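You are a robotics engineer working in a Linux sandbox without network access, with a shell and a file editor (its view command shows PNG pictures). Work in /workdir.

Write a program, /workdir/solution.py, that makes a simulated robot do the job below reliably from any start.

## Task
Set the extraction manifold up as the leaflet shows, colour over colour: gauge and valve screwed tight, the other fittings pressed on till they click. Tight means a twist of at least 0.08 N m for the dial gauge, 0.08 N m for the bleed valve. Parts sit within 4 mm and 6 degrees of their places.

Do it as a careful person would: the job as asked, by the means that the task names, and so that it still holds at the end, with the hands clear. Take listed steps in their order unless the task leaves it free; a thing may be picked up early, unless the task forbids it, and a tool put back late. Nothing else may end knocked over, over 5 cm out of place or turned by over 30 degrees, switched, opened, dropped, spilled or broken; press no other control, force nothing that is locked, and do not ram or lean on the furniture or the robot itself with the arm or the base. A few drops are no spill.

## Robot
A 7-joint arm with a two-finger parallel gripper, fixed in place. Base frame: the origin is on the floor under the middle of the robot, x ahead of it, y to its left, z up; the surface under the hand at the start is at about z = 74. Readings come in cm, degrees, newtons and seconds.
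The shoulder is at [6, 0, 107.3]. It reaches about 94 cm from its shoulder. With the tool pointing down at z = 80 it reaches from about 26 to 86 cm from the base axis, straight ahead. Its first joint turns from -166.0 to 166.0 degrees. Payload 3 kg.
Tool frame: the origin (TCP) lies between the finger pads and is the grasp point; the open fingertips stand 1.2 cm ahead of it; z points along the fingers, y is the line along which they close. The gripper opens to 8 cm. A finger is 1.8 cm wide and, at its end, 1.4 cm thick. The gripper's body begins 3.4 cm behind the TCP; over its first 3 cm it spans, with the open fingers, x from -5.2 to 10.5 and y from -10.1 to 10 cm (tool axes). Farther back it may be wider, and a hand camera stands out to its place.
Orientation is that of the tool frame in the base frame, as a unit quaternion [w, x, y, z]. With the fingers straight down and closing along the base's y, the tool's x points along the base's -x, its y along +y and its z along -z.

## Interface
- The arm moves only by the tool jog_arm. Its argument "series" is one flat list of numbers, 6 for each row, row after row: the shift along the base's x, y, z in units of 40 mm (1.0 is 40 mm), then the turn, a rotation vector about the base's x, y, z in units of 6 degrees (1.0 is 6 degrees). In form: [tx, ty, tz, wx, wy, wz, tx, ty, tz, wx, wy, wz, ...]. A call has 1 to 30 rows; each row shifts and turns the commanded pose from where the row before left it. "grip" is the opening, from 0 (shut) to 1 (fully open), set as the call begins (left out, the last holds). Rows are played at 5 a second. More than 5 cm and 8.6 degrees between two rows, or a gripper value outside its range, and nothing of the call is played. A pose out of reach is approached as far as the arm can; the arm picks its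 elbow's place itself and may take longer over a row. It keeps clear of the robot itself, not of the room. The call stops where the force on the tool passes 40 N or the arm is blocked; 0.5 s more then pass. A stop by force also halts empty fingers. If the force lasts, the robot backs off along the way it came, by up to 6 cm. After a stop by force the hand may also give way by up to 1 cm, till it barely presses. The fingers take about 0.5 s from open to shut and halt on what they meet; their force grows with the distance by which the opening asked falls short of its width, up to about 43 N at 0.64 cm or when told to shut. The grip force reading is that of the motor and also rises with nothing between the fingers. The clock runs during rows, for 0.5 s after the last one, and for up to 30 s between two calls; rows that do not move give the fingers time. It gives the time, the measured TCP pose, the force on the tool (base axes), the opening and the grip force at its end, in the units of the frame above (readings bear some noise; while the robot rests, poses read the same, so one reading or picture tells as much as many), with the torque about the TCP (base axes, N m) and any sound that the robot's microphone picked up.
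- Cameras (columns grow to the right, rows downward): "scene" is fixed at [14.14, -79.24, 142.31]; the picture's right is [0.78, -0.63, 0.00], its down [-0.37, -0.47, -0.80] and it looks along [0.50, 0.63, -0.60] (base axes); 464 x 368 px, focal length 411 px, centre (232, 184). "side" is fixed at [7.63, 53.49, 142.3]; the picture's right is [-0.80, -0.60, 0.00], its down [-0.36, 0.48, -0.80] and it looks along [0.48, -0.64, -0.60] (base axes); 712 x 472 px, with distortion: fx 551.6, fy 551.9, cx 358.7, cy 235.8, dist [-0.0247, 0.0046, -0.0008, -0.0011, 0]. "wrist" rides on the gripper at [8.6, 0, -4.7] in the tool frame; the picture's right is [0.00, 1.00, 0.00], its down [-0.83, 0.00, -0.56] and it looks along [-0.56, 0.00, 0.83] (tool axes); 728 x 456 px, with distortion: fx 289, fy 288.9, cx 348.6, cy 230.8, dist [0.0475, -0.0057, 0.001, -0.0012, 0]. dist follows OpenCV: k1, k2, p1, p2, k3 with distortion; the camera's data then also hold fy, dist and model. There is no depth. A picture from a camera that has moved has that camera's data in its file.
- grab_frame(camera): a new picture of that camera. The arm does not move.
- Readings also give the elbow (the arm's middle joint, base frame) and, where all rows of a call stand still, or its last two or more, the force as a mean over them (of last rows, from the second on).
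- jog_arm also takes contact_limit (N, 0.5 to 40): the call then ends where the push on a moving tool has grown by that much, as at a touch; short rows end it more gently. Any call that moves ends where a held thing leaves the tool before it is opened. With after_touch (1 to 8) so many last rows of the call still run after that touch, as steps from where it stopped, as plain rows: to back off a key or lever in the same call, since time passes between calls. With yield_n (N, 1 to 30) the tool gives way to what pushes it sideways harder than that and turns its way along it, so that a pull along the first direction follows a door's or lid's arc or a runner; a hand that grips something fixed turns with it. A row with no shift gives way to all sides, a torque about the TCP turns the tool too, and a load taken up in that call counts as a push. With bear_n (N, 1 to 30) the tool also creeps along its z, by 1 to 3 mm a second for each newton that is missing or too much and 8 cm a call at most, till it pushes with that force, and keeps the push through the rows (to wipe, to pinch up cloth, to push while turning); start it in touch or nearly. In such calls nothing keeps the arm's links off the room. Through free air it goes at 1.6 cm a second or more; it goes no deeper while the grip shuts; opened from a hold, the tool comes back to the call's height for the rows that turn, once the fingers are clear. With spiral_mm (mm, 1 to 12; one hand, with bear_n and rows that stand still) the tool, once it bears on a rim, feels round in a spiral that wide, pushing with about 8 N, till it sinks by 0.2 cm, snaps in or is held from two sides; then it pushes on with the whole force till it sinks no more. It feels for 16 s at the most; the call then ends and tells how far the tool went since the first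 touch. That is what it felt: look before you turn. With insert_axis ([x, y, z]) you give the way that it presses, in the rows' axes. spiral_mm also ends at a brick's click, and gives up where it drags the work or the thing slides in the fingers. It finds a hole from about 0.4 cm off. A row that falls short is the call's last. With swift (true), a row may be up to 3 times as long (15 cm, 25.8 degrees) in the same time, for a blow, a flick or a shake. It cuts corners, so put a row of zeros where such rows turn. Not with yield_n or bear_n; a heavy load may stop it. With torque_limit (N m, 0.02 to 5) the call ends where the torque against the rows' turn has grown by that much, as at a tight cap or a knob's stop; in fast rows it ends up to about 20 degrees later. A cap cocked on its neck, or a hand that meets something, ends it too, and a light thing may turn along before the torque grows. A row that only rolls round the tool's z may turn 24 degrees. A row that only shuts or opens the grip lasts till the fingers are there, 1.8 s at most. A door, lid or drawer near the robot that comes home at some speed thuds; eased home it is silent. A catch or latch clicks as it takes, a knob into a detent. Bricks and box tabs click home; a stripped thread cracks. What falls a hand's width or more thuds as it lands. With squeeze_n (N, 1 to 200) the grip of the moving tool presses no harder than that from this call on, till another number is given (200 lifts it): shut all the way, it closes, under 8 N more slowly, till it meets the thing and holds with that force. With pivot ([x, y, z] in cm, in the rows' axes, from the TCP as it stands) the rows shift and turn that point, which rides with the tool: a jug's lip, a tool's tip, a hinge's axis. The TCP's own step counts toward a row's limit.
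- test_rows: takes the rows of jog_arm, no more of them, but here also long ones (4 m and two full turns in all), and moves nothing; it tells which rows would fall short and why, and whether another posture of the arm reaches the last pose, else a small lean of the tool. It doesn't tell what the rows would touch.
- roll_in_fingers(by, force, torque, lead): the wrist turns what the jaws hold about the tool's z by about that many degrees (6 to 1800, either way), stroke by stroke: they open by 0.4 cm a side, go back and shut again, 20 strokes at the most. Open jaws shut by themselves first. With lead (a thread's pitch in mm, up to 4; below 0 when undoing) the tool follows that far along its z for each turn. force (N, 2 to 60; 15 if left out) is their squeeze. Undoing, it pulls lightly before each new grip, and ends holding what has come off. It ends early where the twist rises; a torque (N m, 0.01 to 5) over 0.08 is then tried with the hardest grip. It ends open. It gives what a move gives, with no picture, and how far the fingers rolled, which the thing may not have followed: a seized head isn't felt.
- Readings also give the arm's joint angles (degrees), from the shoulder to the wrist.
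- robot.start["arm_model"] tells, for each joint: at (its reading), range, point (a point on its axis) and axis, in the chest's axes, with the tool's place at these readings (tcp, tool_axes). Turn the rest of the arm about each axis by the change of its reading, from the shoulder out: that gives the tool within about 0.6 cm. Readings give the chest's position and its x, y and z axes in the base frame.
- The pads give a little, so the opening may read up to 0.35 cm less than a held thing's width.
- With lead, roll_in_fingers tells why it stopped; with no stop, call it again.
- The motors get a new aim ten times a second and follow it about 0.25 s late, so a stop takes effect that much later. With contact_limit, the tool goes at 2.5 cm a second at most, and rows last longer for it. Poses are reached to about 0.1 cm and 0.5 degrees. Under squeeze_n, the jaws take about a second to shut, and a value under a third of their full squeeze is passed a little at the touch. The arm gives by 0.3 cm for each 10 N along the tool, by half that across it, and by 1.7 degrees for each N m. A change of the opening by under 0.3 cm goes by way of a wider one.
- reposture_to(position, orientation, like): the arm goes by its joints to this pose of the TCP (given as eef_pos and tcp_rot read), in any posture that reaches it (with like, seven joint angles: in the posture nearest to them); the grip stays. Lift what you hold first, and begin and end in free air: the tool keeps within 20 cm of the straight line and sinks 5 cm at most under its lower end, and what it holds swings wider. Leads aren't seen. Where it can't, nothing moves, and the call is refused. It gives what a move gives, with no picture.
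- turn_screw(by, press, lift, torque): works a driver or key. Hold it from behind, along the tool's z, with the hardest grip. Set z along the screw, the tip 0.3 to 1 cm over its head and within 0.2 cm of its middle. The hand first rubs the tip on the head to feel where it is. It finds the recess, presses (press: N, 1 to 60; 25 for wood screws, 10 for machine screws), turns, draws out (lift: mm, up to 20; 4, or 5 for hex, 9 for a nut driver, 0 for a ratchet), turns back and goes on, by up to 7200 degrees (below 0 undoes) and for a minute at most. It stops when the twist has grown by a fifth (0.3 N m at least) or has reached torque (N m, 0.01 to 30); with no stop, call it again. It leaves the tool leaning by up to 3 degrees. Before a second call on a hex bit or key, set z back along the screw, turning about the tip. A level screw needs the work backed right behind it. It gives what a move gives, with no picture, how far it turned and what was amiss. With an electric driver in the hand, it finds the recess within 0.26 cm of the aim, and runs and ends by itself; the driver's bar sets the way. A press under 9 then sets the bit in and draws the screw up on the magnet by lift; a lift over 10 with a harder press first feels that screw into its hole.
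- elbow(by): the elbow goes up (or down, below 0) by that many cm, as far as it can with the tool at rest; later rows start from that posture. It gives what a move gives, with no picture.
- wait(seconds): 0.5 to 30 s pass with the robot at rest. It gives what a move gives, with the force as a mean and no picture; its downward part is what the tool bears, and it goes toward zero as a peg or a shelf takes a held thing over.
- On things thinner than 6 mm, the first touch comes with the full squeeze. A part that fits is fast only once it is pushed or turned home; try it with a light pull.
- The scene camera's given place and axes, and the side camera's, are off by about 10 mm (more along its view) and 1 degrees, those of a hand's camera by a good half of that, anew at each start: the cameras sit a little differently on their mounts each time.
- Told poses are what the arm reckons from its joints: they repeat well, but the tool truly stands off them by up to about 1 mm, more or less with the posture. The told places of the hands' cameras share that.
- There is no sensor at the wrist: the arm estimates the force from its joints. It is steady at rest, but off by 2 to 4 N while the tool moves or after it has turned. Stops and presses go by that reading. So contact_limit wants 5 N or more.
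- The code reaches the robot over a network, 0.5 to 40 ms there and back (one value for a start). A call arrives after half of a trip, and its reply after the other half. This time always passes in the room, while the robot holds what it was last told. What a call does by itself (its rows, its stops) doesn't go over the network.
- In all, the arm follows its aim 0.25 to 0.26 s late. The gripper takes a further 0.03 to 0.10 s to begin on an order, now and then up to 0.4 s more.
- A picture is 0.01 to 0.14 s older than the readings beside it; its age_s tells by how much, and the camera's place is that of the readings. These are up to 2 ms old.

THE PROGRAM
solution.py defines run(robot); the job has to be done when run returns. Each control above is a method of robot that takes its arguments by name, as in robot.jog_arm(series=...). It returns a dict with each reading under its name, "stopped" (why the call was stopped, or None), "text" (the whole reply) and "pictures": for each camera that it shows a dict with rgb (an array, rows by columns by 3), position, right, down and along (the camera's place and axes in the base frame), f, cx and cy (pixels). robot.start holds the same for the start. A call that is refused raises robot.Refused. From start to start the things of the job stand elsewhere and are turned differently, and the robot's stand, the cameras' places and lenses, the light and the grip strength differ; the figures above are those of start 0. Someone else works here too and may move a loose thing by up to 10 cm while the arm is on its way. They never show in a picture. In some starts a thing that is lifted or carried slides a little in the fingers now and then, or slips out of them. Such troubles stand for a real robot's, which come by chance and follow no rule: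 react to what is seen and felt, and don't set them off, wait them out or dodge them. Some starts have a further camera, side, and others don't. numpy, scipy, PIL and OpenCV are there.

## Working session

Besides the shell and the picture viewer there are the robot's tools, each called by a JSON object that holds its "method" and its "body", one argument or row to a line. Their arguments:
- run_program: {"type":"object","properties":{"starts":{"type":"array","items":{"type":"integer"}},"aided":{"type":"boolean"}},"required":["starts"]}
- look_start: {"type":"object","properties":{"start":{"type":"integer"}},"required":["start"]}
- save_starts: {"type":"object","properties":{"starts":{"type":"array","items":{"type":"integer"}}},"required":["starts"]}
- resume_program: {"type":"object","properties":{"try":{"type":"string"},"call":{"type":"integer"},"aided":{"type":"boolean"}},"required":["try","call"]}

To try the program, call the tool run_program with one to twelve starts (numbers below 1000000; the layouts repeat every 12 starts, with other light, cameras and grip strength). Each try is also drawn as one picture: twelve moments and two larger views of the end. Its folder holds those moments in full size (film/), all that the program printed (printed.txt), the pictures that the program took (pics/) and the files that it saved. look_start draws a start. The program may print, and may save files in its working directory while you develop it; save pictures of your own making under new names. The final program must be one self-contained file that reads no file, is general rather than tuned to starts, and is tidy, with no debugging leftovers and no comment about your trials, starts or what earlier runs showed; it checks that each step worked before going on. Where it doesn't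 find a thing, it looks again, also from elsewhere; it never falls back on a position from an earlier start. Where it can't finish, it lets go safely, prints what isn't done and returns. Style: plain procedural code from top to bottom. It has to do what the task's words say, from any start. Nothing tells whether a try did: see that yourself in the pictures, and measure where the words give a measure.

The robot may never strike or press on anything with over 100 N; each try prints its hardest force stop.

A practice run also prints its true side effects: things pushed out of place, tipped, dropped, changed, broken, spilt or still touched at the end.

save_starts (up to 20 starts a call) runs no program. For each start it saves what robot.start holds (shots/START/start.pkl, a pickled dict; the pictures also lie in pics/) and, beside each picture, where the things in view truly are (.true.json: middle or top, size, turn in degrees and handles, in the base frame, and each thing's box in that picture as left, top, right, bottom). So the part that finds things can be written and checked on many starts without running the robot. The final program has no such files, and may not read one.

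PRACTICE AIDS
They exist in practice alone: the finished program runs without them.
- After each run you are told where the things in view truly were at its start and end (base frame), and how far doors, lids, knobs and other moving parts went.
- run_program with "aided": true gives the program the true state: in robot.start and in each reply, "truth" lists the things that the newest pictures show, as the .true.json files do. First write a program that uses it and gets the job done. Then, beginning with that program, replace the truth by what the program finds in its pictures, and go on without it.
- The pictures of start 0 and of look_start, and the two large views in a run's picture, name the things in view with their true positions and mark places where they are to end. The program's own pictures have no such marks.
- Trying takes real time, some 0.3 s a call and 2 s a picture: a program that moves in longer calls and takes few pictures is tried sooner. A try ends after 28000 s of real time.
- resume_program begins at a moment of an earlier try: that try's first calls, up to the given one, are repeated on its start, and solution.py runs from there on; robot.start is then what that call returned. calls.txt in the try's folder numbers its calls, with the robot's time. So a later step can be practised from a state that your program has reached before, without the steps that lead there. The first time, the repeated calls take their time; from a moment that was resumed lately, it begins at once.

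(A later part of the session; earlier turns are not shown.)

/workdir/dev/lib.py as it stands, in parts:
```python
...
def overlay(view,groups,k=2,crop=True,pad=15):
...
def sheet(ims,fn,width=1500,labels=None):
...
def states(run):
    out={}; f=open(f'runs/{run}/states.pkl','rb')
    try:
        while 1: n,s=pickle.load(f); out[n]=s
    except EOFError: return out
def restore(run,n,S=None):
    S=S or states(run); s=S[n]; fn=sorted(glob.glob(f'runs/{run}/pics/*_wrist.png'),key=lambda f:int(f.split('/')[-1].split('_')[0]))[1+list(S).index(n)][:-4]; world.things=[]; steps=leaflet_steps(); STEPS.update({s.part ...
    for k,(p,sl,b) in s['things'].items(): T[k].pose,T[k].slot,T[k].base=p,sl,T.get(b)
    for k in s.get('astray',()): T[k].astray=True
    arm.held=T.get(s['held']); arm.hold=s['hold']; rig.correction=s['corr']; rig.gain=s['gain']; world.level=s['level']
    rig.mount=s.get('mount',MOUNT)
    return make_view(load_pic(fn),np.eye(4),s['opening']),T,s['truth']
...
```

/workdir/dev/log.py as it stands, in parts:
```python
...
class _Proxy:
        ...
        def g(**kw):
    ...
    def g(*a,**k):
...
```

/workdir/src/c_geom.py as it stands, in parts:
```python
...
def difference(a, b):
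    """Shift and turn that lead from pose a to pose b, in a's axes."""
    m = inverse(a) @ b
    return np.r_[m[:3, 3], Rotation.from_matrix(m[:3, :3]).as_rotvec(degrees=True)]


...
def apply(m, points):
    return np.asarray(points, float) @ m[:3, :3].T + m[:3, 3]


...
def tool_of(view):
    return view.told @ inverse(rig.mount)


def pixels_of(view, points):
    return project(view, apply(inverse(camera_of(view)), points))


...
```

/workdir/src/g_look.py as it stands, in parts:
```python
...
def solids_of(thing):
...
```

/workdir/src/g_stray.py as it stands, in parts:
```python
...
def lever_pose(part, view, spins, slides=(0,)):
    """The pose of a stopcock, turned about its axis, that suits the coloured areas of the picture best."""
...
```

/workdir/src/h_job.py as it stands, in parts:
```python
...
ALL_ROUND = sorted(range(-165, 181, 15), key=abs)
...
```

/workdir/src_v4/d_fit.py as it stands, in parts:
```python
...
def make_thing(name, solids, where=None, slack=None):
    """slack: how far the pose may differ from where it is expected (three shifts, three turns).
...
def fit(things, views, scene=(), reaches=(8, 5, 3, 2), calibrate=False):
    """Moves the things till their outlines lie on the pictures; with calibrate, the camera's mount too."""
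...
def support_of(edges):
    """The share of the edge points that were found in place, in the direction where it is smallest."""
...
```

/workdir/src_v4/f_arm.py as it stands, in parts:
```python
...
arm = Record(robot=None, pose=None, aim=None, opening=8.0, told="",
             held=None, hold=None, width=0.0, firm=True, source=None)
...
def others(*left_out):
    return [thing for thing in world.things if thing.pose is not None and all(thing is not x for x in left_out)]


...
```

{"method": "run_program", "body": {
  "starts": [48,49,50,51,52,53,54,55,56,57,58,59]
}}

```text
start 48: the program ran to its end; ended at 849 s after 442 calls; force stops 0; side effects: none; picture: runs/034_start48/film.png
truly, at the start (base frame, cm): manifold tank middle [61.6, -10.1, 79.7], turned -110.0 degrees; collection rack middle [69.9, 18.8, 78.9], turned -88.0 degrees; tank gasket middle [56.4, 15.0, 74.5], turned -99.0 degrees; manifold lid middle [70.5, -36.2, 77.0], turned -108.0 degrees; red banded tube middle [85.6, 14.4, 78.9], turned -101.0 degrees; yellow banded tube middle [87.2, 23.1, 78.9], turned -101.0 degrees; green banded tube middle [84.8, 10.1, 78.9], turned -101.0 degrees; blue banded tube middle [86.4, 18.7, 78.9], turned -101.0 degrees; dial gauge middle [55.3, -33.6, 77.1], turned -113.0 degrees; bleed valve middle [52.3, -40.8, 76.9], turned -113.0 degrees; hose nipple middle [50.6, -44.8, 77.4], turned -113.0 degrees; port stopper middle [43.9, -46.8, 76.5], turned -113.0 degrees; port stopper middle [48.9, -48.9, 76.5], turned -113.0 degrees; red stopcock middle [48.6, -34.5, 77.2], turned -113.0 degrees; yellow stopcock middle [45.2, -42.6, 77.2], turned -113.0 degrees; green stopcock middle [50.3, -30.4, 77.2], turned -113.0 degrees
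truly, at the end (base frame, cm): manifold tank middle [61.6, -10.1, 79.7], turned -110.0 degrees; collection rack middle [61.7, -10.0, 79.9], turned -110.0 degrees; tank gasket middle [61.7, -10.1, 85.3], turned -110.0 degrees; manifold lid middle [61.7, -10.2, 86.3], turned -110.0 degrees; red banded tube middle [61.5, -4.9, 79.7], turned -109.0 degrees; yellow banded tube middle [60.4, -7.9, 79.7], turned -109.0 degrees; green banded tube middle [59.3, -10.7, 79.7], turned -92.0 degrees; blue banded tube middle [58.3, -13.8, 79.7], turned -110.0 degrees; dial gauge middle [66.8, -4.3, 89.0], turned -101.0 degrees; bleed valve middle [63.2, -14.3, 88.8], turned -101.0 degrees; hose nipple middle [61.5, -19.0, 89.3], turned -110.0 degrees; port stopper middle [62.5, -2.0, 88.4], turned 160.0 degrees; port stopper middle [57.1, -17.0, 88.4], turned -110.0 degrees; red stopcock middle [61.0, -4.8, 89.1], turned -109.0 degrees; yellow stopcock middle [59.9, -7.8, 89.1], turned -110.0 degrees; green stopcock middle [58.9, -10.9, 89.1], turned -110.0 degrees

start 49: the program ran to its end; ended at 837 s after 450 calls; force stops 0; side effects: none; picture: runs/034_start49/film.png
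truly, at the start (base frame, cm): manifold tank middle [54.4, -11.4, 79.7], turned -95.0 degrees; collection rack middle [69.3, 13.5, 78.9], turned -90.0 degrees; tank gasket middle [47.6, 17.5, 74.5], turned -102.0 degrees; manifold lid middle [69.1, -39.1, 77.0], turned -96.0 degrees; red banded tube middle [85.1, 14.2, 78.9], turned -95.0 degrees; yellow banded tube middle [85.9, 23.0, 78.9], turned -95.0 degrees; green banded tube middle [84.7, 9.8, 78.9], turned -95.0 degrees; blue banded tube middle [85.5, 18.6, 78.9], turned -95.0 degrees; dial gauge middle [58.0, -30.1, 77.1], turned -101.0 degrees; bleed valve middle [56.5, -37.8, 76.9], turned -101.0 degrees; hose nipple middle [55.7, -42.1, 77.4], turned -101.0 degrees; port stopper middle [49.5, -45.4, 76.5], turned -101.0 degrees; port stopper middle [54.8, -46.4, 76.5], turned -101.0 degrees; red stopcock middle [51.6, -32.4, 77.2], turned -101.0 degrees; yellow stopcock middle [49.9, -41.0, 77.2], turned -101.0 degrees; green stopcock middle [52.4, -28.1, 77.2], turned -101.0 degrees
truly, at the end (base frame, cm): manifold tank middle [54.4, -11.4, 79.7], turned -95.0 degrees; collection rack middle [54.5, -11.4, 79.9], turned -96.0 degrees; tank gasket middle [54.4, -11.3, 85.3], turned -96.0 degrees; manifold lid middle [54.4, -11.3, 86.3], turned -95.0 degrees; red banded tube middle [52.9, -6.5, 79.7], turned -98.0 degrees; yellow banded tube middle [52.7, -9.6, 79.7], turned -96.0 degrees; green banded tube middle [52.5, -12.7, 79.7], turned -98.0 degrees; blue banded tube middle [52.0, -15.9, 79.7], turned -114.0 degrees; dial gauge middle [57.9, -4.4, 89.0], turned 179.0 degrees; bleed valve middle [56.9, -15.0, 88.8], turned -86.0 degrees; hose nipple middle [56.4, -19.9, 89.3], turned -95.0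 degrees; port stopper middle [53.2, -3.1, 88.4], turned 174.0 degrees; port stopper middle [51.7, -19.1, 88.4], turned -6.0 degrees; red stopcock middle [52.5, -6.3, 89.1], turned -96.0 degrees; yellow stopcock middle [52.2, -9.5, 89.1], turned -95.0 degrees; green stopcock middle [51.9, -12.7, 89.1], turned -96.0 degrees

start 50: the program ran to its end; ended at 838 s after 442 calls; force stops 0; side effects: none; picture: runs/034_start50/film.png
truly, at the start (base frame, cm): manifold tank middle [59.5, -10.9, 79.7], turned -74.0 degrees; collection rack middle [69.2, 14.8, 78.9], turned -90.0 degrees; tank gasket middle [55.1, 19.0, 74.5], turned -102.0 degrees; manifold lid middle [70.8, -39.0, 77.0], turned -94.0 degrees; red banded tube middle [83.9, 11.1, 78.9], turned -84.0 degrees; yellow banded tube middle [83.0, 19.9, 78.9], turned -84.0 degrees; green banded tube middle [84.3, 6.7, 78.9], turned -84.0 degrees; blue banded tube middle [83.4, 15.5, 78.9], turned -84.0 degrees; dial gauge middle [49.2, -28.7, 77.1], turned -71.0 degrees; bleed valve middle [51.7, -36.1, 76.9], turned -71.0 degrees; hose nipple middle [53.1, -40.3, 77.4], turned -71.0 degrees; port stopper middle [49.4, -46.2, 76.5], turned -71.0 degrees; port stopper middle [54.5, -44.4, 76.5], turned -71.0 degrees; red stopcock middle [44.8, -33.8, 77.2], turned -71.0 degrees; yellow stopcock middle [47.6, -42.1, 77.2], turned -71.0 degrees; green stopcock middle [43.4, -29.6, 77.2], turned -71.0 degrees
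truly, at the end (base frame, cm): manifold tank middle [59.5, -10.9, 79.7], turned -74.0 degrees; collection rack middle [59.7, -10.9, 79.9], turned -74.0 degrees; tank gasket middle [59.6, -11.0, 85.3], turned -74.0 degrees; manifold lid middle [59.6, -11.0, 86.3], turned -74.0 degrees; red banded tube middle [56.5, -6.9, 79.7], turned -74.0 degrees; yellow banded tube middle [57.3, -10.0, 79.7], turned -74.0 degrees; green banded tube middle [58.2, -12.9, 79.7], turned -34.0 degrees; blue banded tube middle [59.1, -16.0, 79.7], turned -74.0 degrees; dial gauge middle [60.3, -3.3, 89.0], turned -67.0 degrees; bleed valve middle [63.3, -13.5, 88.8], turned -68.0 degrees; hose nipple middle [64.7, -18.3, 89.3], turned -74.0 degrees; port stopper middle [55.5, -3.9, 88.4], turned -164.0 degrees; port stopper middle [59.9, -19.2, 88.4], turned 16.0 degrees; red stopcock middle [56.0, -7.0, 89.1], turned -74.0 degrees; yellow stopcock middle [56.9, -10.1, 89.1], turned -75.0 degrees; green stopcock middle [57.8, -13.2, 89.1], turned -74.0 degrees

start 51: the program ran to its end; ended at 838 s after 445 calls; force stops 0; side effects: none; picture: runs/034_start51/film.png
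truly, at the start (base frame, cm): manifold tank middle [59.6, -10.2, 79.7], turned -94.0 degrees; collection rack middle [68.4, 15.3, 78.9], turned -88.0 degrees; tank gasket middle [43.1, 10.4, 74.5], turned -94.0 degrees; manifold lid middle [67.9, -38.7, 77.0], turned -114.0 degrees; red banded tube middle [86.0, 16.9, 78.9], turned -71.0 degrees; yellow banded tube middle [83.0, 25.1, 78.9], turned -71.0 degrees; green banded tube middle [87.5, 12.7, 78.9], turned -71.0 degrees; blue banded tube middle [84.5, 21.0, 78.9], turned -71.0 degrees; dial gauge middle [52.6, -28.2, 77.1], turned -102.0 degrees; bleed valve middle [50.9, -35.8, 76.9], turned -102.0 degrees; hose nipple middle [50.0, -40.1, 77.4], turned -102.0 degrees; port stopper middle [43.8, -43.3, 76.5], turned -102.0 degrees; port stopper middle [49.1, -44.4, 76.5], turned -102.0 degrees; red stopcock middle [46.2, -30.3, 77.2], turned -102.0 degrees; yellow stopcock middle [44.3, -38.9, 77.2], turned -102.0 degrees; green stopcock middle [47.1, -26.0, 77.2], turned -102.0 degrees
truly, at the end (base frame, cm): manifold tank middle [59.7, -10.2, 79.7], turned -94.0 degrees; collection rack middle [59.8, -10.0, 79.9], turned -94.0 degrees; tank gasket middle [59.7, -10.2, 85.3], turned -94.0 degrees; manifold lid middle [59.6, -10.2, 86.3], turned -94.0 degrees; red banded tube middle [58.2, -5.0, 79.7], turned -95.0 degrees; yellow banded tube middle [57.9, -8.3, 79.7], turned -94.0 degrees; green banded tube middle [57.7, -11.6, 79.7], turned -94.0 degrees; blue banded tube middle [57.5, -14.7, 79.7], turned -95.0 degrees; dial gauge middle [62.9, -3.2, 89.0], turned -178.0 degrees; bleed valve middle [62.1, -13.8, 88.8], turned -87.0 degrees; hose nipple middle [61.8, -18.8, 89.3], turned -95.0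 degrees; port stopper middle [58.2, -2.1, 88.4], turned 176.0 degrees; port stopper middle [57.0, -18.0, 88.4], turned -4.0 degrees; red stopcock middle [57.5, -5.2, 89.1], turned -94.0 degrees; yellow stopcock middle [57.3, -8.4, 89.1], turned -95.0 degrees; green stopcock middle [57.1, -11.6, 89.1], turned -95.0 degrees

start 52: the program ran to its end; ended at 832 s after 439 calls; force stops 0; side effects: none; picture: runs/034_start52/film.png
truly, at the start (base frame, cm): manifold tank middle [56.8, -9.4, 79.7], turned -70.0 degrees; collection rack middle [68.5, 17.8, 78.9], turned -93.0 degrees; tank gasket middle [52.9, 16.8, 74.5], turned -73.0 degrees; manifold lid middle [69.6, -37.5, 77.0], turned -117.0 degrees; red banded tube middle [86.1, 16.2, 78.9], turned -77.0 degrees; yellow banded tube middle [84.1, 24.8, 78.9], turned -77.0 degrees; green banded tube middle [87.1, 11.9, 78.9], turned -77.0 degrees; blue banded tube middle [85.1, 20.5, 78.9], turned -77.0 degrees; dial gauge middle [54.9, -29.9, 77.1], turned -103.0 degrees; bleed valve middle [53.1, -37.5, 76.9], turned -103.0 degrees; hose nipple middle [52.1, -41.8, 77.4], turned -103.0 degrees; port stopper middle [45.9, -44.8, 76.5], turned -103.0 degrees; port stopper middle [51.1, -46.1, 76.5], turned -103.0 degrees; red stopcock middle [48.5, -31.9, 77.2], turned -103.0 degrees; yellow stopcock middle [46.5, -40.4, 77.2], turned -103.0 degrees; green stopcock middle [49.5, -27.6, 77.2], turned -103.0 degrees
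truly, at the end (base frame, cm): manifold tank middle [56.8, -9.4, 79.7], turned -70.0 degrees; collection rack middle [56.9, -9.3, 79.9], turned -70.0 degrees; tank gasket middle [56.8, -9.3, 85.3], turned -70.0 degrees; manifold lid middle [56.9, -9.5, 86.3], turned -70.0 degrees; red banded tube middle [53.5, -5.5, 79.7], turned -70.0 degrees; yellow banded tube middle [54.5, -8.5, 79.7], turned -70.0 degrees; green banded tube middle [55.5, -11.4, 79.7], turned -71.0 degrees; blue banded tube middle [56.7, -14.5, 79.7], turned -70.0 degrees; dial gauge middle [57.1, -1.8, 89.0], turned -153.0 degrees; bleed valve middle [60.7, -11.7, 88.8], turned -64.0 degrees; hose nipple middle [62.3, -16.5, 89.3], turned -70.0 degrees; port stopper middle [52.3, -2.6, 88.4], turned -160.0 degrees; port stopper middle [57.7, -17.7, 88.4], turned 20.0 degrees; red stopcock middle [53.0, -5.8, 89.1], turned -70.0 degrees; yellow stopcock middle [54.1, -8.8, 89.1], turned -70.0 degrees; green stopcock middle [55.1, -11.8, 89.1], turned -70.0 degrees

start 53: the program ran to its end; ended at 876 s after 458 calls; force stops 0; side effects: none; picture: runs/034_start53/film.png
truly, at the start (base frame, cm): manifold tank middle [58.2, -11.5, 79.7], turned -109.0 degrees; collection rack middle [69.1, 16.1, 78.9], turned -100.0 degrees; tank gasket middle [44.4, 15.9, 74.5], turned -84.0 degrees; manifold lid middle [71.4, -38.6, 77.0], turned -92.0 degrees; red banded tube middle [86.0, 13.3, 78.9], turned -77.0 degrees; yellow banded tube middle [84.0, 21.9, 78.9], turned -77.0 degrees; green banded tube middle [87.0, 9.0, 78.9], turned -77.0 degrees; blue banded tube middle [85.0, 17.6, 78.9], turned -77.0 degrees; dial gauge middle [58.3, -31.2, 77.1], turned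 -111.0 degrees; bleed valve middle [55.5, -38.5, 76.9], turned -111.0 degrees; hose nipple middle [53.9, -42.6, 77.4], turned -111.0 degrees; port stopper middle [47.3, -44.7, 76.5], turned -111.0 degrees; port stopper middle [52.3, -46.7, 76.5], turned -111.0 degrees; red stopcock middle [51.7, -32.2, 77.2], turned -111.0 degrees; yellow stopcock middle [48.5, -40.4, 77.2], turned -111.0 degrees; green stopcock middle [53.3, -28.2, 77.2], turned -111.0 degrees
truly, at the end (base frame, cm): manifold tank middle [58.2, -11.5, 79.7], turned -109.0 degrees; collection rack middle [58.3, -11.4, 79.9], turned -109.0 degrees; tank gasket middle [58.2, -11.5, 85.3], turned -109.0 degrees; manifold lid middle [58.2, -11.5, 86.3], turned -109.0 degrees; red banded tube middle [58.0, -6.3, 79.7], turned -103.0 degrees; yellow banded tube middle [56.9, -9.3, 79.7], turned -109.0 degrees; green banded tube middle [56.0, -12.2, 79.7], turned -109.0 degrees; blue banded tube middle [54.9, -15.2, 79.7], turned -109.0 degrees; dial gauge middle [63.2, -5.7, 89.0], turned 168.0 degrees; bleed valve middle [59.8, -15.7, 88.8], turned -102.0 degrees; hose nipple middle [58.1, -20.4, 89.3], turned -109.0 degrees; port stopper middle [59.0, -3.3, 88.4], turned 161.0 degrees; port stopper middle [53.7, -18.5, 88.4], turned -19.0 degrees; red stopcock middle [57.5, -6.2, 89.1], turned -108.0 degrees; yellow stopcock middle [56.5, -9.2, 89.1], turned -109.0 degrees; green stopcock middle [55.4, -12.3, 89.1], turned -109.0 degrees
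Trouble: the gasket slipped out of the fingers.

start 54: the program ran to its end; ended at 899 s after 464 calls; force stops 0; side effects: none; picture: runs/034_start54/film.png
truly, at the start (base frame, cm): manifold tank middle [56.7, -11.1, 79.7], turned -62.0 degrees; collection rack middle [67.9, 16.4, 78.9], turned -90.0 degrees; tank gasket middle [50.4, 18.9, 74.5], turned -90.0 degrees; manifold lid middle [74.3, -34.6, 77.0], turned -89.0 degrees; red banded tube middle [85.3, 16.8, 78.9], turned -80.0 degrees; yellow banded tube middle [83.7, 25.4, 78.9], turned -80.0 degrees; green banded tube middle [86.0, 12.4, 78.9], turned -80.0 degrees; blue banded tube middle [84.5, 21.1, 78.9], turned -80.0 degrees; dial gauge middle [59.4, -32.6, 77.1], turned -89.0 degrees; bleed valve middle [59.5, -40.4, 76.9], turned -89.0 degrees; hose nipple middle [59.6, -44.8, 77.4], turned -89.0 degrees; port stopper middle [54.3, -49.3, 76.5], turned -89.0 degrees; port stopper middle [59.7, -49.2, 76.5], turned -89.0 degrees; red stopcock middle [53.6, -36.1, 77.2], turned -89.0 degrees; yellow stopcock middle [53.8, -44.9, 77.2], turned -89.0 degrees; green stopcock middle [53.6, -31.7, 77.2], turned -89.0 degrees
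truly, at the end (base frame, cm): manifold tank middle [56.7, -11.1, 79.7], turned -62.0 degrees; collection rack middle [56.8, -11.1, 79.9], turned -62.0 degrees; tank gasket middle [56.7, -11.1, 85.3], turned -62.0 degrees; manifold lid middle [56.8, -11.2, 86.3], turned -62.0 degrees; red banded tube middle [52.8, -7.9, 79.7], turned -78.0 degrees; yellow banded tube middle [54.3, -10.7, 79.7], turned -62.0 degrees; green banded tube middle [55.8, -13.4, 79.7], turned -17.0 degrees; blue banded tube middle [57.3, -16.2, 79.7], turned -71.0 degrees; dial gauge middle [55.9, -3.5, 89.0], turned -145.0 degrees; bleed valve middle [60.9, -12.9, 88.8], turned -56.0 degrees; hose nipple middle [63.3, -17.3, 89.3], turned -62.0 degrees; port stopper middle [51.3, -5.1, 88.4], turned -152.0 degrees; port stopper middle [58.9, -19.2, 88.4], turned 10.0 degrees; red stopcock middle [52.4, -8.1, 89.1], turned -62.0 degrees; yellow stopcock middle [53.9, -10.9, 89.1], turned -62.0 degrees; green stopcock middle [55.5, -13.7, 89.1], turned -62.0 degrees
Trouble: the gasket slipped out of the fingers.

start 55: the program ran to its end; ended at 838 s after 440 calls; force stops 0; side effects: none; picture: runs/034_start55/film.png
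truly, at the start (base frame, cm): manifold tank middle [55.8, -10.0, 79.7], turned -110.0 degrees; collection rack middle [69.5, 16.3, 78.9], turned -82.0 degrees; tank gasket middle [56.7, 14.4, 74.5], turned -92.0 degrees; manifold lid middle [71.9, -28.9, 77.0], turned -92.0 degrees; red banded tube middle [85.0, 15.0, 78.9], turned -97.0 degrees; yellow banded tube middle [86.1, 23.8, 78.9], turned -97.0 degrees; green banded tube middle [84.5, 10.7, 78.9], turned -97.0 degrees; blue banded tube middle [85.6, 19.4, 78.9], turned -97.0 degrees; dial gauge middle [54.5, -31.8, 77.1], turned -88.0 degrees; bleed valve middle [54.7, -39.6, 76.9], turned -88.0 degrees; hose nipple middle [54.9, -44.0, 77.4], turned -88.0 degrees; port stopper middle [49.6, -48.6, 76.5], turned -88.0 degrees; port stopper middle [55.0, -48.4, 76.5], turned -88.0 degrees; red stopcock middle [48.8, -35.4, 77.2], turned -88.0 degrees; yellow stopcock middle [49.0, -44.2, 77.2], turned -88.0 degrees; green stopcock middle [48.6, -31.0, 77.2], turned -88.0 degrees
truly, at the end (base frame, cm): manifold tank middle [55.9, -10.0, 79.7], turned -110.0 degrees; collection rack middle [56.0, -10.0, 79.9], turned -110.0 degrees; tank gasket middle [55.9, -10.0, 85.3], turned -110.0 degrees; manifold lid middle [55.9, -10.1, 86.3], turned -110.0 degrees; red banded tube middle [55.8, -4.9, 79.7], turned -92.0 degrees; yellow banded tube middle [54.7, -7.9, 79.7], turned -110.0 degrees; green banded tube middle [53.7, -10.8, 79.7], turned -67.0 degrees; blue banded tube middle [52.6, -13.9, 79.7], turned -109.0 degrees; dial gauge middle [61.0, -4.3, 89.0], turned 168.0 degrees; bleed valve middle [57.4, -14.3, 88.8], turned -102.0 degrees; hose nipple middle [55.7, -19.0, 89.3], turned -110.0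 degrees; port stopper middle [56.8, -1.9, 88.4], turned 160.0 degrees; port stopper middle [51.3, -17.0, 88.4], turned -20.0 degrees; red stopcock middle [55.3, -4.8, 89.1], turned -110.0 degrees; yellow stopcock middle [54.2, -7.8, 89.1], turned -110.0 degrees; green stopcock middle [53.1, -10.8, 89.1], turned -110.0 degrees

start 56: the program ran to its end; ended at 833 s after 441 calls; force stops 0; side effects: none; picture: runs/034_start56/film.png
truly, at the start (base frame, cm): manifold tank middle [61.6, -10.0, 79.7], turned -63.0 degrees; collection rack middle [68.3, 14.1, 78.9], turned -86.0 degrees; tank gasket middle [55.1, 18.2, 74.5], turned -85.0 degrees; manifold lid middle [64.9, -38.9, 77.0], turned -92.0 degrees; red banded tube middle [86.8, 12.6, 78.9], turned -78.0 degrees; yellow banded tube middle [84.9, 21.2, 78.9], turned -78.0 degrees; green banded tube middle [87.7, 8.3, 78.9], turned -78.0 degrees; blue banded tube middle [85.8, 16.9, 78.9], turned -78.0 degrees; dial gauge middle [49.4, -27.2, 77.1], turned -81.0 degrees; bleed valve middle [50.5, -34.9, 76.9], turned -81.0 degrees; hose nipple middle [51.2, -39.3, 77.4], turned -81.0 degrees; port stopper middle [46.5, -44.4, 76.5], turned -81.0 degrees; port stopper middle [51.8, -43.6, 76.5], turned -81.0 degrees; red stopcock middle [44.1, -31.4, 77.2], turned -81.0 degrees; yellow stopcock middle [45.4, -40.1, 77.2], turned -81.0 degrees; green stopcock middle [43.5, -27.1, 77.2], turned -81.0 degrees
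truly, at the end (base frame, cm): manifold tank middle [61.6, -10.0, 79.7], turned -63.0 degrees; collection rack middle [61.7, -9.8, 79.9], turned -63.0 degrees; tank gasket middle [61.6, -10.0, 85.3], turned -63.0 degrees; manifold lid middle [61.7, -10.0, 86.3], turned -63.0 degrees; red banded tube middle [57.7, -6.5, 79.7], turned -65.0 degrees; yellow banded tube middle [59.1, -9.3, 79.7], turned -63.0 degrees; green banded tube middle [60.6, -12.1, 79.7], turned -63.0 degrees; blue banded tube middle [62.1, -14.9, 79.7], turned -62.0 degrees; dial gauge middle [60.9, -2.3, 89.0], turned -57.0 degrees; bleed valve middle [65.7, -11.7, 88.8], turned -54.0 degrees; hose nipple middle [68.0, -16.2, 89.3], turned -62.0 degrees; port stopper middle [56.3, -3.8, 88.4], turned -153.0 degrees; port stopper middle [63.6, -18.0, 88.4], turned -63.0 degrees; red stopcock middle [57.3, -6.8, 89.1], turned -63.0 degrees; yellow stopcock middle [58.8, -9.6, 89.1], turned -63.0 degrees; green stopcock middle [60.3, -12.5, 89.1], turned -63.0 degrees

start 57: the program ran to its end; ended at 963 s after 497 calls; force stops 0; side effects: none; picture: runs/034_start57/film.png
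truly, at the start (base frame, cm): manifold tank middle [55.7, -9.8, 79.7], turned -94.0 degrees; collection rack middle [69.9, 9.8, 78.9], turned -90.0 degrees; tank gasket middle [55.3, 15.7, 74.5], turned -88.0 degrees; manifold lid middle [64.7, -39.4, 77.0], turned -86.0 degrees; red banded tube middle [84.2, 15.5, 78.9], turned -88.0 degrees; yellow banded tube middle [83.8, 24.3, 78.9], turned -88.0 degrees; green banded tube middle [84.3, 11.1, 78.9], turned -88.0 degrees; blue banded tube middle [84.0, 19.9, 78.9], turned -88.0 degrees; dial gauge middle [53.6, -27.8, 77.1], turned -108.0 degrees; bleed valve middle [51.1, -35.2, 76.9], turned -108.0 degrees; hose nipple middle [49.7, -39.3, 77.4], turned -108.0 degrees; port stopper middle [43.2, -41.8, 76.5], turned -108.0 degrees; port stopper middle [48.4, -43.5, 76.5], turned -108.0 degrees; red stopcock middle [47.0, -29.2, 77.2], turned -108.0 degrees; yellow stopcock middle [44.2, -37.5, 77.2], turned -108.0 degrees; green stopcock middle [48.3, -25.0, 77.2], turned -108.0 degrees
truly, at the end (base frame, cm): manifold tank middle [55.7, -9.8, 79.7], turned -94.0 degrees; collection rack middle [55.8, -9.7, 79.9], turned -94.0 degrees; tank gasket middle [55.8, -9.8, 85.3], turned -94.0 degrees; manifold lid middle [55.7, -9.9, 86.3], turned -94.0 degrees; red banded tube middle [54.2, -4.8, 79.7], turned -93.0 degrees; yellow banded tube middle [53.9, -7.9, 79.7], turned -94.0 degrees; green banded tube middle [53.7, -11.1, 79.7], turned -95.0 degrees; blue banded tube middle [53.5, -14.3, 79.7], turned -94.0 degrees; dial gauge middle [59.0, -2.9, 89.0], turned -159.0 degrees; bleed valve middle [58.2, -13.5, 88.8], turned -88.0 degrees; hose nipple middle [57.9, -18.5, 89.3], turned -107.0 degrees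; port stopper middle [54.3, -1.8, 88.4], turned 176.0 degrees; port stopper middle [53.1, -17.7, 88.4], turned -4.0 degrees; red stopcock middle [53.6, -4.9, 89.1], turned -94.0 degrees; yellow stopcock middle [53.4, -8.1, 89.1], turned -94.0 degrees; green stopcock middle [53.2, -11.3, 89.1], turned -94.0 degrees
Trouble: the gauge slipped out of the fingers.

start 58: the program ran to its end; ended at 849 s after 442 calls; force stops 0; side effects: none; picture: runs/034_start58/film.png
truly, at the start (base frame, cm): manifold tank middle [61.6, -9.6, 79.7], turned -100.0 degrees; collection rack middle [69.9, 13.5, 78.9], turned -91.0 degrees; tank gasket middle [53.9, 15.4, 74.5], turned -92.0 degrees; manifold lid middle [70.2, -35.1, 77.0], turned -85.0 degrees; red banded tube middle [85.3, 12.7, 78.9], turned -118.0 degrees; yellow banded tube middle [89.5, 20.4, 78.9], turned -118.0 degrees; green banded tube middle [83.3, 8.8, 78.9], turned -118.0 degrees; blue banded tube middle [87.4, 16.5, 78.9], turned -118.0 degrees; dial gauge middle [43.5, -16.0, 77.1], turned -68.0 degrees; bleed valve middle [46.5, -23.2, 76.9], turned -68.0 degrees; hose nipple middle [48.2, -27.3, 77.4], turned -68.0 degrees; port stopper middle [44.9, -33.4, 76.5], turned -68.0 degrees; port stopper middle [49.9, -31.3, 76.5], turned -68.0 degrees; red stopcock middle [39.4, -21.4, 77.2], turned -68.0 degrees; yellow stopcock middle [42.8, -29.5, 77.2], turned -68.0 degrees; green stopcock middle [37.8, -17.3, 77.2], turned -68.0 degrees
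truly, at the end (base frame, cm): manifold tank middle [61.6, -9.6, 79.7], turned -100.0 degrees; collection rack middle [61.5, -9.5, 79.9], turned -100.0 degrees; tank gasket middle [61.7, -9.6, 85.3], turned -100.0 degrees; manifold lid middle [61.7, -9.7, 86.3], turned -100.0 degrees; red banded tube middle [60.3, -4.5, 79.7], turned -99.0 degrees; yellow banded tube middle [59.7, -7.6, 79.7], turned -140.0 degrees; green banded tube middle [59.3, -10.7, 79.7], turned -99.0 degrees; blue banded tube middle [58.7, -13.8, 79.7], turned -118.0 degrees; dial gauge middle [65.7, -3.1, 89.0], turned -90.0 degrees; bleed valve middle [63.9, -13.5, 88.8], turned 124.0 degrees; hose nipple middle [63.1, -18.4, 89.3], turned -99.0 degrees; port stopper middle [61.1, -1.5, 88.4], turned 170.0 degrees; port stopper middle [58.4, -17.3, 88.4], turned -9.0 degrees; red stopcock middle [60.1, -4.6, 89.1], turned -100.0 degrees; yellow stopcock middle [59.6, -7.7, 89.1], turned -100.0 degrees; green stopcock middle [59.0, -10.9, 89.1], turned -99.0 degrees

start 59: the program ran to its end; ended at 866 s after 457 calls; force stops 0; side effects: none; picture: runs/034_start59/film.png
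truly, at the start (base frame, cm): manifold tank middle [62.4, -9.2, 79.7], turned -111.0 degrees; collection rack middle [71.7, 16.7, 78.9], turned -94.0 degrees; tank gasket middle [57.6, 15.9, 74.5], turned -86.0 degrees; manifold lid middle [62.3, -40.4, 77.0], turned -98.0 degrees; red banded tube middle [87.8, 15.3, 78.9], turned -80.0 degrees; yellow banded tube middle [86.3, 23.9, 78.9], turned -80.0 degrees; green banded tube middle [88.6, 10.9, 78.9], turned -80.0 degrees; blue banded tube middle [87.0, 19.6, 78.9], turned -80.0 degrees; dial gauge middle [48.0, -25.0, 77.1], turned -97.0 degrees; bleed valve middle [47.0, -32.7, 76.9], turned -97.0 degrees; hose nipple middle [46.5, -37.1, 77.4], turned -97.0 degrees; port stopper middle [40.7, -40.9, 76.5], turned -97.0 degrees; port stopper middle [46.0, -41.5, 76.5], turned -97.0 degrees; red stopcock middle [41.8, -27.7, 77.2], turned -97.0 degrees; yellow stopcock middle [40.7, -36.4, 77.2], turned -97.0 degrees; green stopcock middle [42.3, -23.3, 77.2], turned -97.0 degrees
truly, at the end (base frame, cm): manifold tank middle [62.4, -9.2, 79.7], turned -111.0 degrees; collection rack middle [62.6, -9.1, 79.9], turned -111.0 degrees; tank gasket middle [62.5, -9.3, 85.3], turned -111.0 degrees; manifold lid middle [62.5, -9.3, 86.3], turned -111.0 degrees; red banded tube middle [62.5, -4.0, 79.7], turned -110.0 degrees; yellow banded tube middle [61.4, -6.8, 79.7], turned -111.0 degrees; green banded tube middle [60.2, -9.8, 79.7], turned -111.0 degrees; blue banded tube middle [59.0, -12.8, 79.7], turned -111.0 degrees; dial gauge middle [67.7, -3.6, 89.0], turned 165.0 degrees; bleed valve middle [63.9, -13.5, 88.8], turned -104.0 degrees; hose nipple middle [62.0, -18.1, 89.3], turned -111.0 degrees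; port stopper middle [63.5, -1.1, 88.4], turned 158.0 degrees; port stopper middle [57.7, -16.0, 88.4], turned -21.0 degrees; red stopcock middle [62.0, -3.9, 89.1], turned -111.0 degrees; yellow stopcock middle [60.8, -6.9, 89.1], turned -112.0 degrees; green stopcock middle [59.6, -9.9, 89.1], turned -111.0 degrees
```

```bash
cd /workdir; for s in $(seq 48 59); do echo == $s snaps $(grep -c "snap" runs/034_start$s/log.txt) tight $(grep -c "rose to the torque" runs/034_start$s/log.txt); python3 dev/ev.py 034_start$s 150 16 | grep -v "width 1.5"; done; ls runs/034_start48 runs/034_start48/film | head -30
```

```text
== 48 snaps 11 tight 2
[409|797] * hold [-0. -0.3 0. -3.3 0. 0. ]  <green cartridge>
== 49 snaps 11 tight 2
[197|385] still_ther fit valve 0.33 d [ 0.01 -0.01 -0. -0.18 -0.11 -0. ]  <valve>
[215|487] still_ther fit nipple 0.41 d [ 0. -0.01 -0. 0.02 0.01 0. ]  <nipple>
[277|584] still_ther fit red stopcock 0.42 d [-0.01 0.06 -0.01 0.43 0.17 -0.06]  <red stopcock>
[390|742] stays fit lid 0.00 d [0. 0. 0. 0. 0. 0.]  <yellow cartridge>
[390|742] search_bench lid <yellow cartridge>
== 50 snaps 11 tight 2
[125|188] stays fit gasket 1.00 d [ 0.01 -0.52 0.04 -0.02 0.01 0.24]  <gasket>
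[309|631] * hold [ 0. -0. 0. 0. 0. -6.3]  <yellow stopcock>
[311|633] * hold [-0. 0. -0. 0. -0.2 7. ]  <yellow stopcock>
== 51 snaps 11 tight 2
[415|794] * hold [-0. -0.5 0. -4.9 0. 0. ]  <green cartridge>
[419|800] sink 0.56 lateral [ 0.03 -0.1 ] <green cartridge>
== 52 snaps 11 tight 2

== 53 snaps 11 tight 2
[73|114] picked w 1.56 heading 7 slant 7 lean 7 room -0.88 [0. 0.3] <green tube>
[131|200] ! pick gasket the gasket slipped out of the fingers <gasket>
[131|200] * find_stray gasket <gasket>
[137|209] * likeliest [44.3 16. 74.4] tilt 0 bear 67 sup 0.62 true cpu 12.1 <gasket>
[206|331] sink 0.35 lateral [-0.14 0.01] <gauge>
[328|680] * hold [ 0. 0. -0.2 -0. -0. 0. ]  <yellow stopcock>
[369|738] * hold [-0. 0.1 0. -0. -0.1 -5.4]  <blue stopcock>
[446|859] * hold [ 0. -0. 0.2 -0. -0. -0. ]  <blue cartridge>
== 54 snaps 11 tight 2
[131|201] * width 1.21 -> 0.0 <gasket>
[131|201] ! bring gasket the gasket slipped out of the fingers <gasket>
[131|201] * find_stray gasket <gasket>
[137|210] * likeliest [50.7 18.7 74.3] tilt 0 bear 41 sup 0.74 true cpu 11.8 <gasket>
[207|331] sink 0.35 lateral [-0.18 -0.06] <gauge>
[347|713] * hold [-0. 0. -0.2 0. 0. -0. ]  <green stopcock>
[393|783] sink 0.73 lateral [0.03 0.06] <red cartridge>
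[437|856] sink 0.65 lateral [-0.07 -0.02] <green cartridge>
== 55 snaps 11 tight 2
[216|495] still_ther fit nipple 0.39 d [ 0.01 -0. -0. 0. 0.03 0. ]  <nipple>
[372|731] * hold [-0.2 -0.2 0. -2.3 1.9 0. ]  <red cartridge>
== 56 snaps 11 tight 2
[216|483] still_ther fit nipple 0.35 d [ 0. -0. -0. 0. 0.01 -0. ]  <nipple>
== 57 snaps 11 tight 2
[184|284] * width 4.06 -> 0.0 <gauge>
[184|284] ! bring gauge the gauge slipped out of the fingers <gauge>
[184|284] * find_stray gauge <gauge>
[192|305] * likeliest [ 61.6 -30.9 75.8] tilt 177 bear 110 sup 0.49 true cpu 3.1 <gauge>
[195|319] still_ther fit gauge 0.43 d [ 0.06 -0.04 -0.07 -0.15 -0.95 0.12]  <gauge>
[200|326] * picked w 3.99 heading 27 slant 141 lean 40 room 0.07 [89.96 -4.53] <gauge>
[200|326] * lay_down gauge <gauge>
[205|343] * find_stray gauge <gauge>
[213|362] * likeliest [46.6 20.2 75.9] tilt 90 bear 0 sup 0.47 true cpu 2.9 <gauge>
[221|381] * picked w 4.03 heading -23 slant 50 lean 40 room 0.39 [13.71 0.3 ] <gauge>
[227|394] * set_in gauge <gauge>
[231|400] sink 0.88 lateral [-0.17 -0.06] <gauge>
[273|622] still_ther fit nipple 0.21 d [ 0. -0. -0. 0. 0.01 -0. ]  <nipple>
[382|787] picked w 2.28 heading 99 slant 14 lean 14 room -0.4 [0. 0.19] <green stopcock>
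== 58 snaps 11 tight 2
[65|102] still_ther fit green tube 0.29 d [ 0.01 -0.05 -0. -0.21 -0.12 -0. ]  <green tube>
[119|180] sink 0.45 lateral [-0.05 -0.01] <yellow tube>
== 59 snaps 11 tight 2
[191|295] sink 0.4 lateral [-0.07 0.01] <gauge>
[355|716] * hold [-0. 0. 0.1 -0. -0.1 -6.3]  <blue stopcock>
[357|718] * set_in blue stopcock <blue stopcock>
[372|736] sink -0.04 lateral [-0.04 0.07] <blue stopcock>
runs/034_start48:
calls.txt
film
film.png
log.txt
pics
printed.txt
solution.py
states.pkl

runs/034_start48/film:
00_0s.png
01_22s.png
02_57s.png
03_93s.png
04_119s.png
05_151s.png
06_190s.png
07_241s.png
08_362s.png
09_561s.png
10_693s.png
11_849s.png
```

```bash
cd /workdir; cat > dev/ends.py <<'E'
import sys; sys.path.insert(0,'dev')
from lib import *
ims=[];lab=[]
for run in sys.argv[1:]:
    im=cv2.imread(f'runs/{run}/film.png'); h=im.shape[0]
    fs=sorted(glob.glob(f'runs/{run}/pics/*_wrist.png'),key=lambda f:int(f.split('/')[-1].split('_')[0]))
    a=cv2.imread(sorted(glob.glob(f'runs/{run}/film/*.png'))[-1]); 
    H,W=a.shape[:2]; a=a[int(H*.22):int(H*.72),int(W*.22):int(W*.70)]
    ims.append(cv2.resize(a,(370,306),interpolation=cv2.INTER_CUBIC)); lab.append(run)
sheet(ims,'o.png',1480,lab)
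E
python3 dev/ends.py $(for s in $(seq 48 59); do echo 034_start$s; done)
```

```text
(no output)
```

View /workdir/o.png

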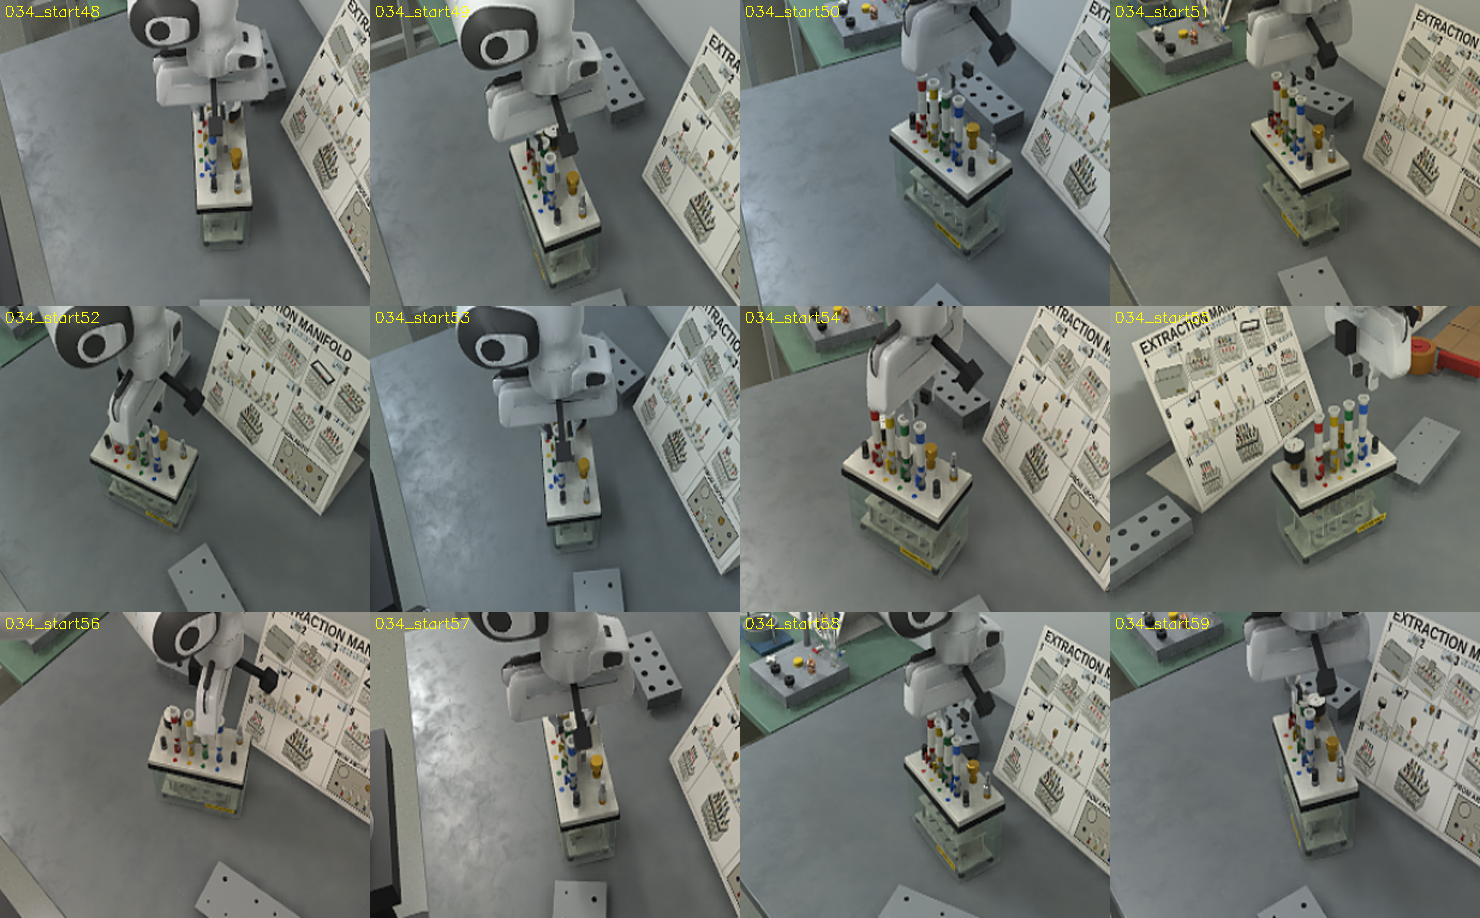

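```bash
cd /workdir; cat > dev/t59.py <<'E'
import sys; sys.path.insert(0,'dev')
from lib import *
ims=[];lab=[]
for a in sys.argv[1:]:
    run,n=a.split(':'); v,T,tr=restore(run,int(n)); p=arm.held
    for w in (p.pose,lever_pose(p,v,ALL_ROUND[:7],(0,0.4,0.8,1.2))):
        t=make_thing(p.name,solids_of(p),w,(0.06,0.1,0.3,0.05,1,20)); g=fit([t],[v],others(p),(10,6,4,3,2))
        print(a,difference(p.pose,w).round(2),difference(p.pose,t.pose).round(2),round(support_of(g[0]),2)); ims.append(overlay(v,g,4)); lab.append(a)
sheet(ims,'o.png',1440,lab)
E
python3 dev/t59.py 034_start50:309 034_start53:369 034_start59:355
```

```text
034_start50:309 [0. 0. 0. 0. 0. 0.] [ 0.   -0.02  0.02  0.    0.04 -6.29] 0.42
034_start50:309 [ 0.   -0.   -0.08  0.    0.    0.  ] [-0.   -0.02  0.02  0.    0.01 -6.32] 0.42
034_start53:369 [0. 0. 0. 0. 0. 0.] [ 0.   -0.01  0.04 -0.   -0.04 -4.42] 0.48
034_start53:369 [-0.   0.1 -0.   0.   0.   0. ] [-0.    0.09  0.04 -0.   -0.12 -5.4 ] 0.64
034_start59:355 [0. 0. 0. 0. 0. 0.] [-0.    0.05  0.11 -0.   -0.13 -6.27] 0.52
034_start59:355 [-0.    0.07  0.07  0.    0.   -5.  ] [ 0.    0.09  0.11 -0.01 -0.1  -5.54] 0.55
```

View /workdir/o.png

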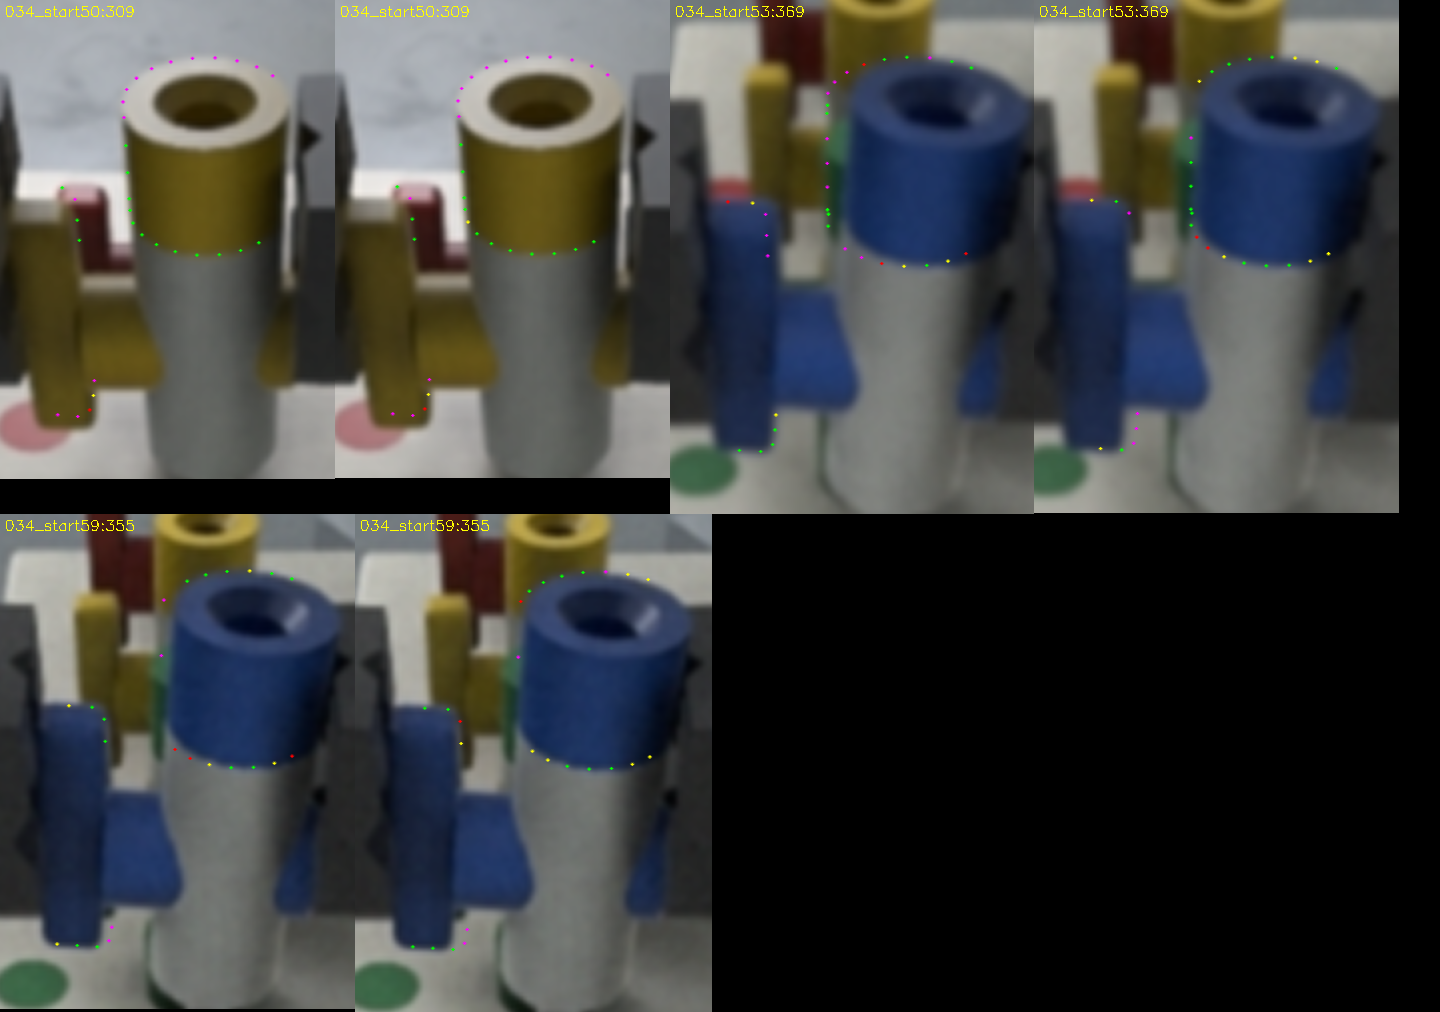

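```bash
cd /workdir; cat > dev/t60.py <<'E'
import sys; sys.path.insert(0,'dev')
from lib import *
ims=[];lab=[]
for a in sys.argv[1:]:
    run,n0,n1=a.split(':'); S=states(run)
    for n in S:
        if int(n0)<=n<=int(n1):
            v,T,tr=restore(run,n,S); c=pixels_of(v,apply(tool_of(v),(0,0,1.0))).astype(int)
            im=np.clip(v.image[max(0,c[1]-75):c[1]+75,c[0]-60:c[0]+60,::-1]*1.3,0,255).astype(np.uint8)[::-1,::-1]
            ims.append(cv2.resize(im,None,fx=2,fy=2,interpolation=cv2.INTER_CUBIC)); lab.append(f'{run[-2:]}:{n}')
sheet(ims,'o.png',1440,lab)
E
python3 dev/t60.py 034_start53:355:378 034_start59:343:357; sed -n '/mount blue stopcock/,/mount red cart/p' runs/034_start53/log.txt | cut -c1-150;
```

```text
[355|716] mount blue stopcock
[357|719]    still_ther fit blue stopcock 0.94 d [-0.    0.01 -0.    0.25  0.05 -0.01] 
[359|725]    still_ther fit blue stopcock 0.93 d [-0.03  0.04 -0.02  0.54  0.1   0.05] 
[364|731]    g fit blue stopcock 0.68 d [-0.    0.13  0.04 -0.   -0.08 -3.44] 
[364|731]    g fit blue stopcock 0.66 d [ 0.    0.03  0.05 -0.    0.03 -3.39] 
[364|731]    g fit blue stopcock 0.59 d [-0.08  0.11  0.08 -0.    1.41 -0.18] 
[364|731]    picked w 2.24  heading 105 slant 0 lean 0 room 1.03 [0.  0.3]
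[367|736]    stays fit lid 0.94 d [ 0.02  0.04  0.02 -0.03 -0.01 -0.05] 
[369|738]    g fit blue stopcock 0.48 d [ 0.   -0.01  0.04 -0.   -0.04 -4.42] 
[369|738]    g fit blue stopcock 0.64 d [ 0.   -0.01  0.04 -0.   -0.12 -5.4 ] 
[369|738]    g fit blue stopcock 0.57 d [ 0.01 -0.   -0.    0.02 -0.27 -0.03] 
[369|738]  * hold [-0.   0.1  0.  -0.  -0.1 -5.4] 
[369|738]    stays fit lid 0.80 d [-0.03 -0.03 -0.01 -0.   -0.03  0.09] 
[371|740]    g fit blue stopcock 0.54 d [ 0.    0.05  0.   -0.    0.01  1.28] 
[371|740]    g fit blue stopcock 0.54 d [ 0.    0.    0.08 -0.    0.03  3.66] 
[371|740]    g fit blue stopcock 0.47 d [ 0.03  0.06  0.    0.04 -0.47  0.11] 
[371|740]    g fit blue stopcock 0.08 d [-0.   -0.    0.05 -0.    0.04 -0.02] 
[371|740]    g fit blue stopcock 0.01 d [ 0.   -0.03  0.08  0.   -0.01  0.01] 
[371|740]    g fit blue stopcock 0.02 d [-0.01  0.05  0.07  0.   -0.01  0.  ] 
[372|743]    jog_arm stopped in row 9: the force on the tool changed by as much as was asked; the commanded pose now lies on the row's line, as far al
[372|743]   sink 0.08 lateral [-0.03  0.06]
[376|746]    in_place fit blue stopcock 0.75 d [-0.01 -0.01  0.02  0.53 -0.1  -0.41] 
[376|746]    in_place 
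[376|746] mount red cartridge
```

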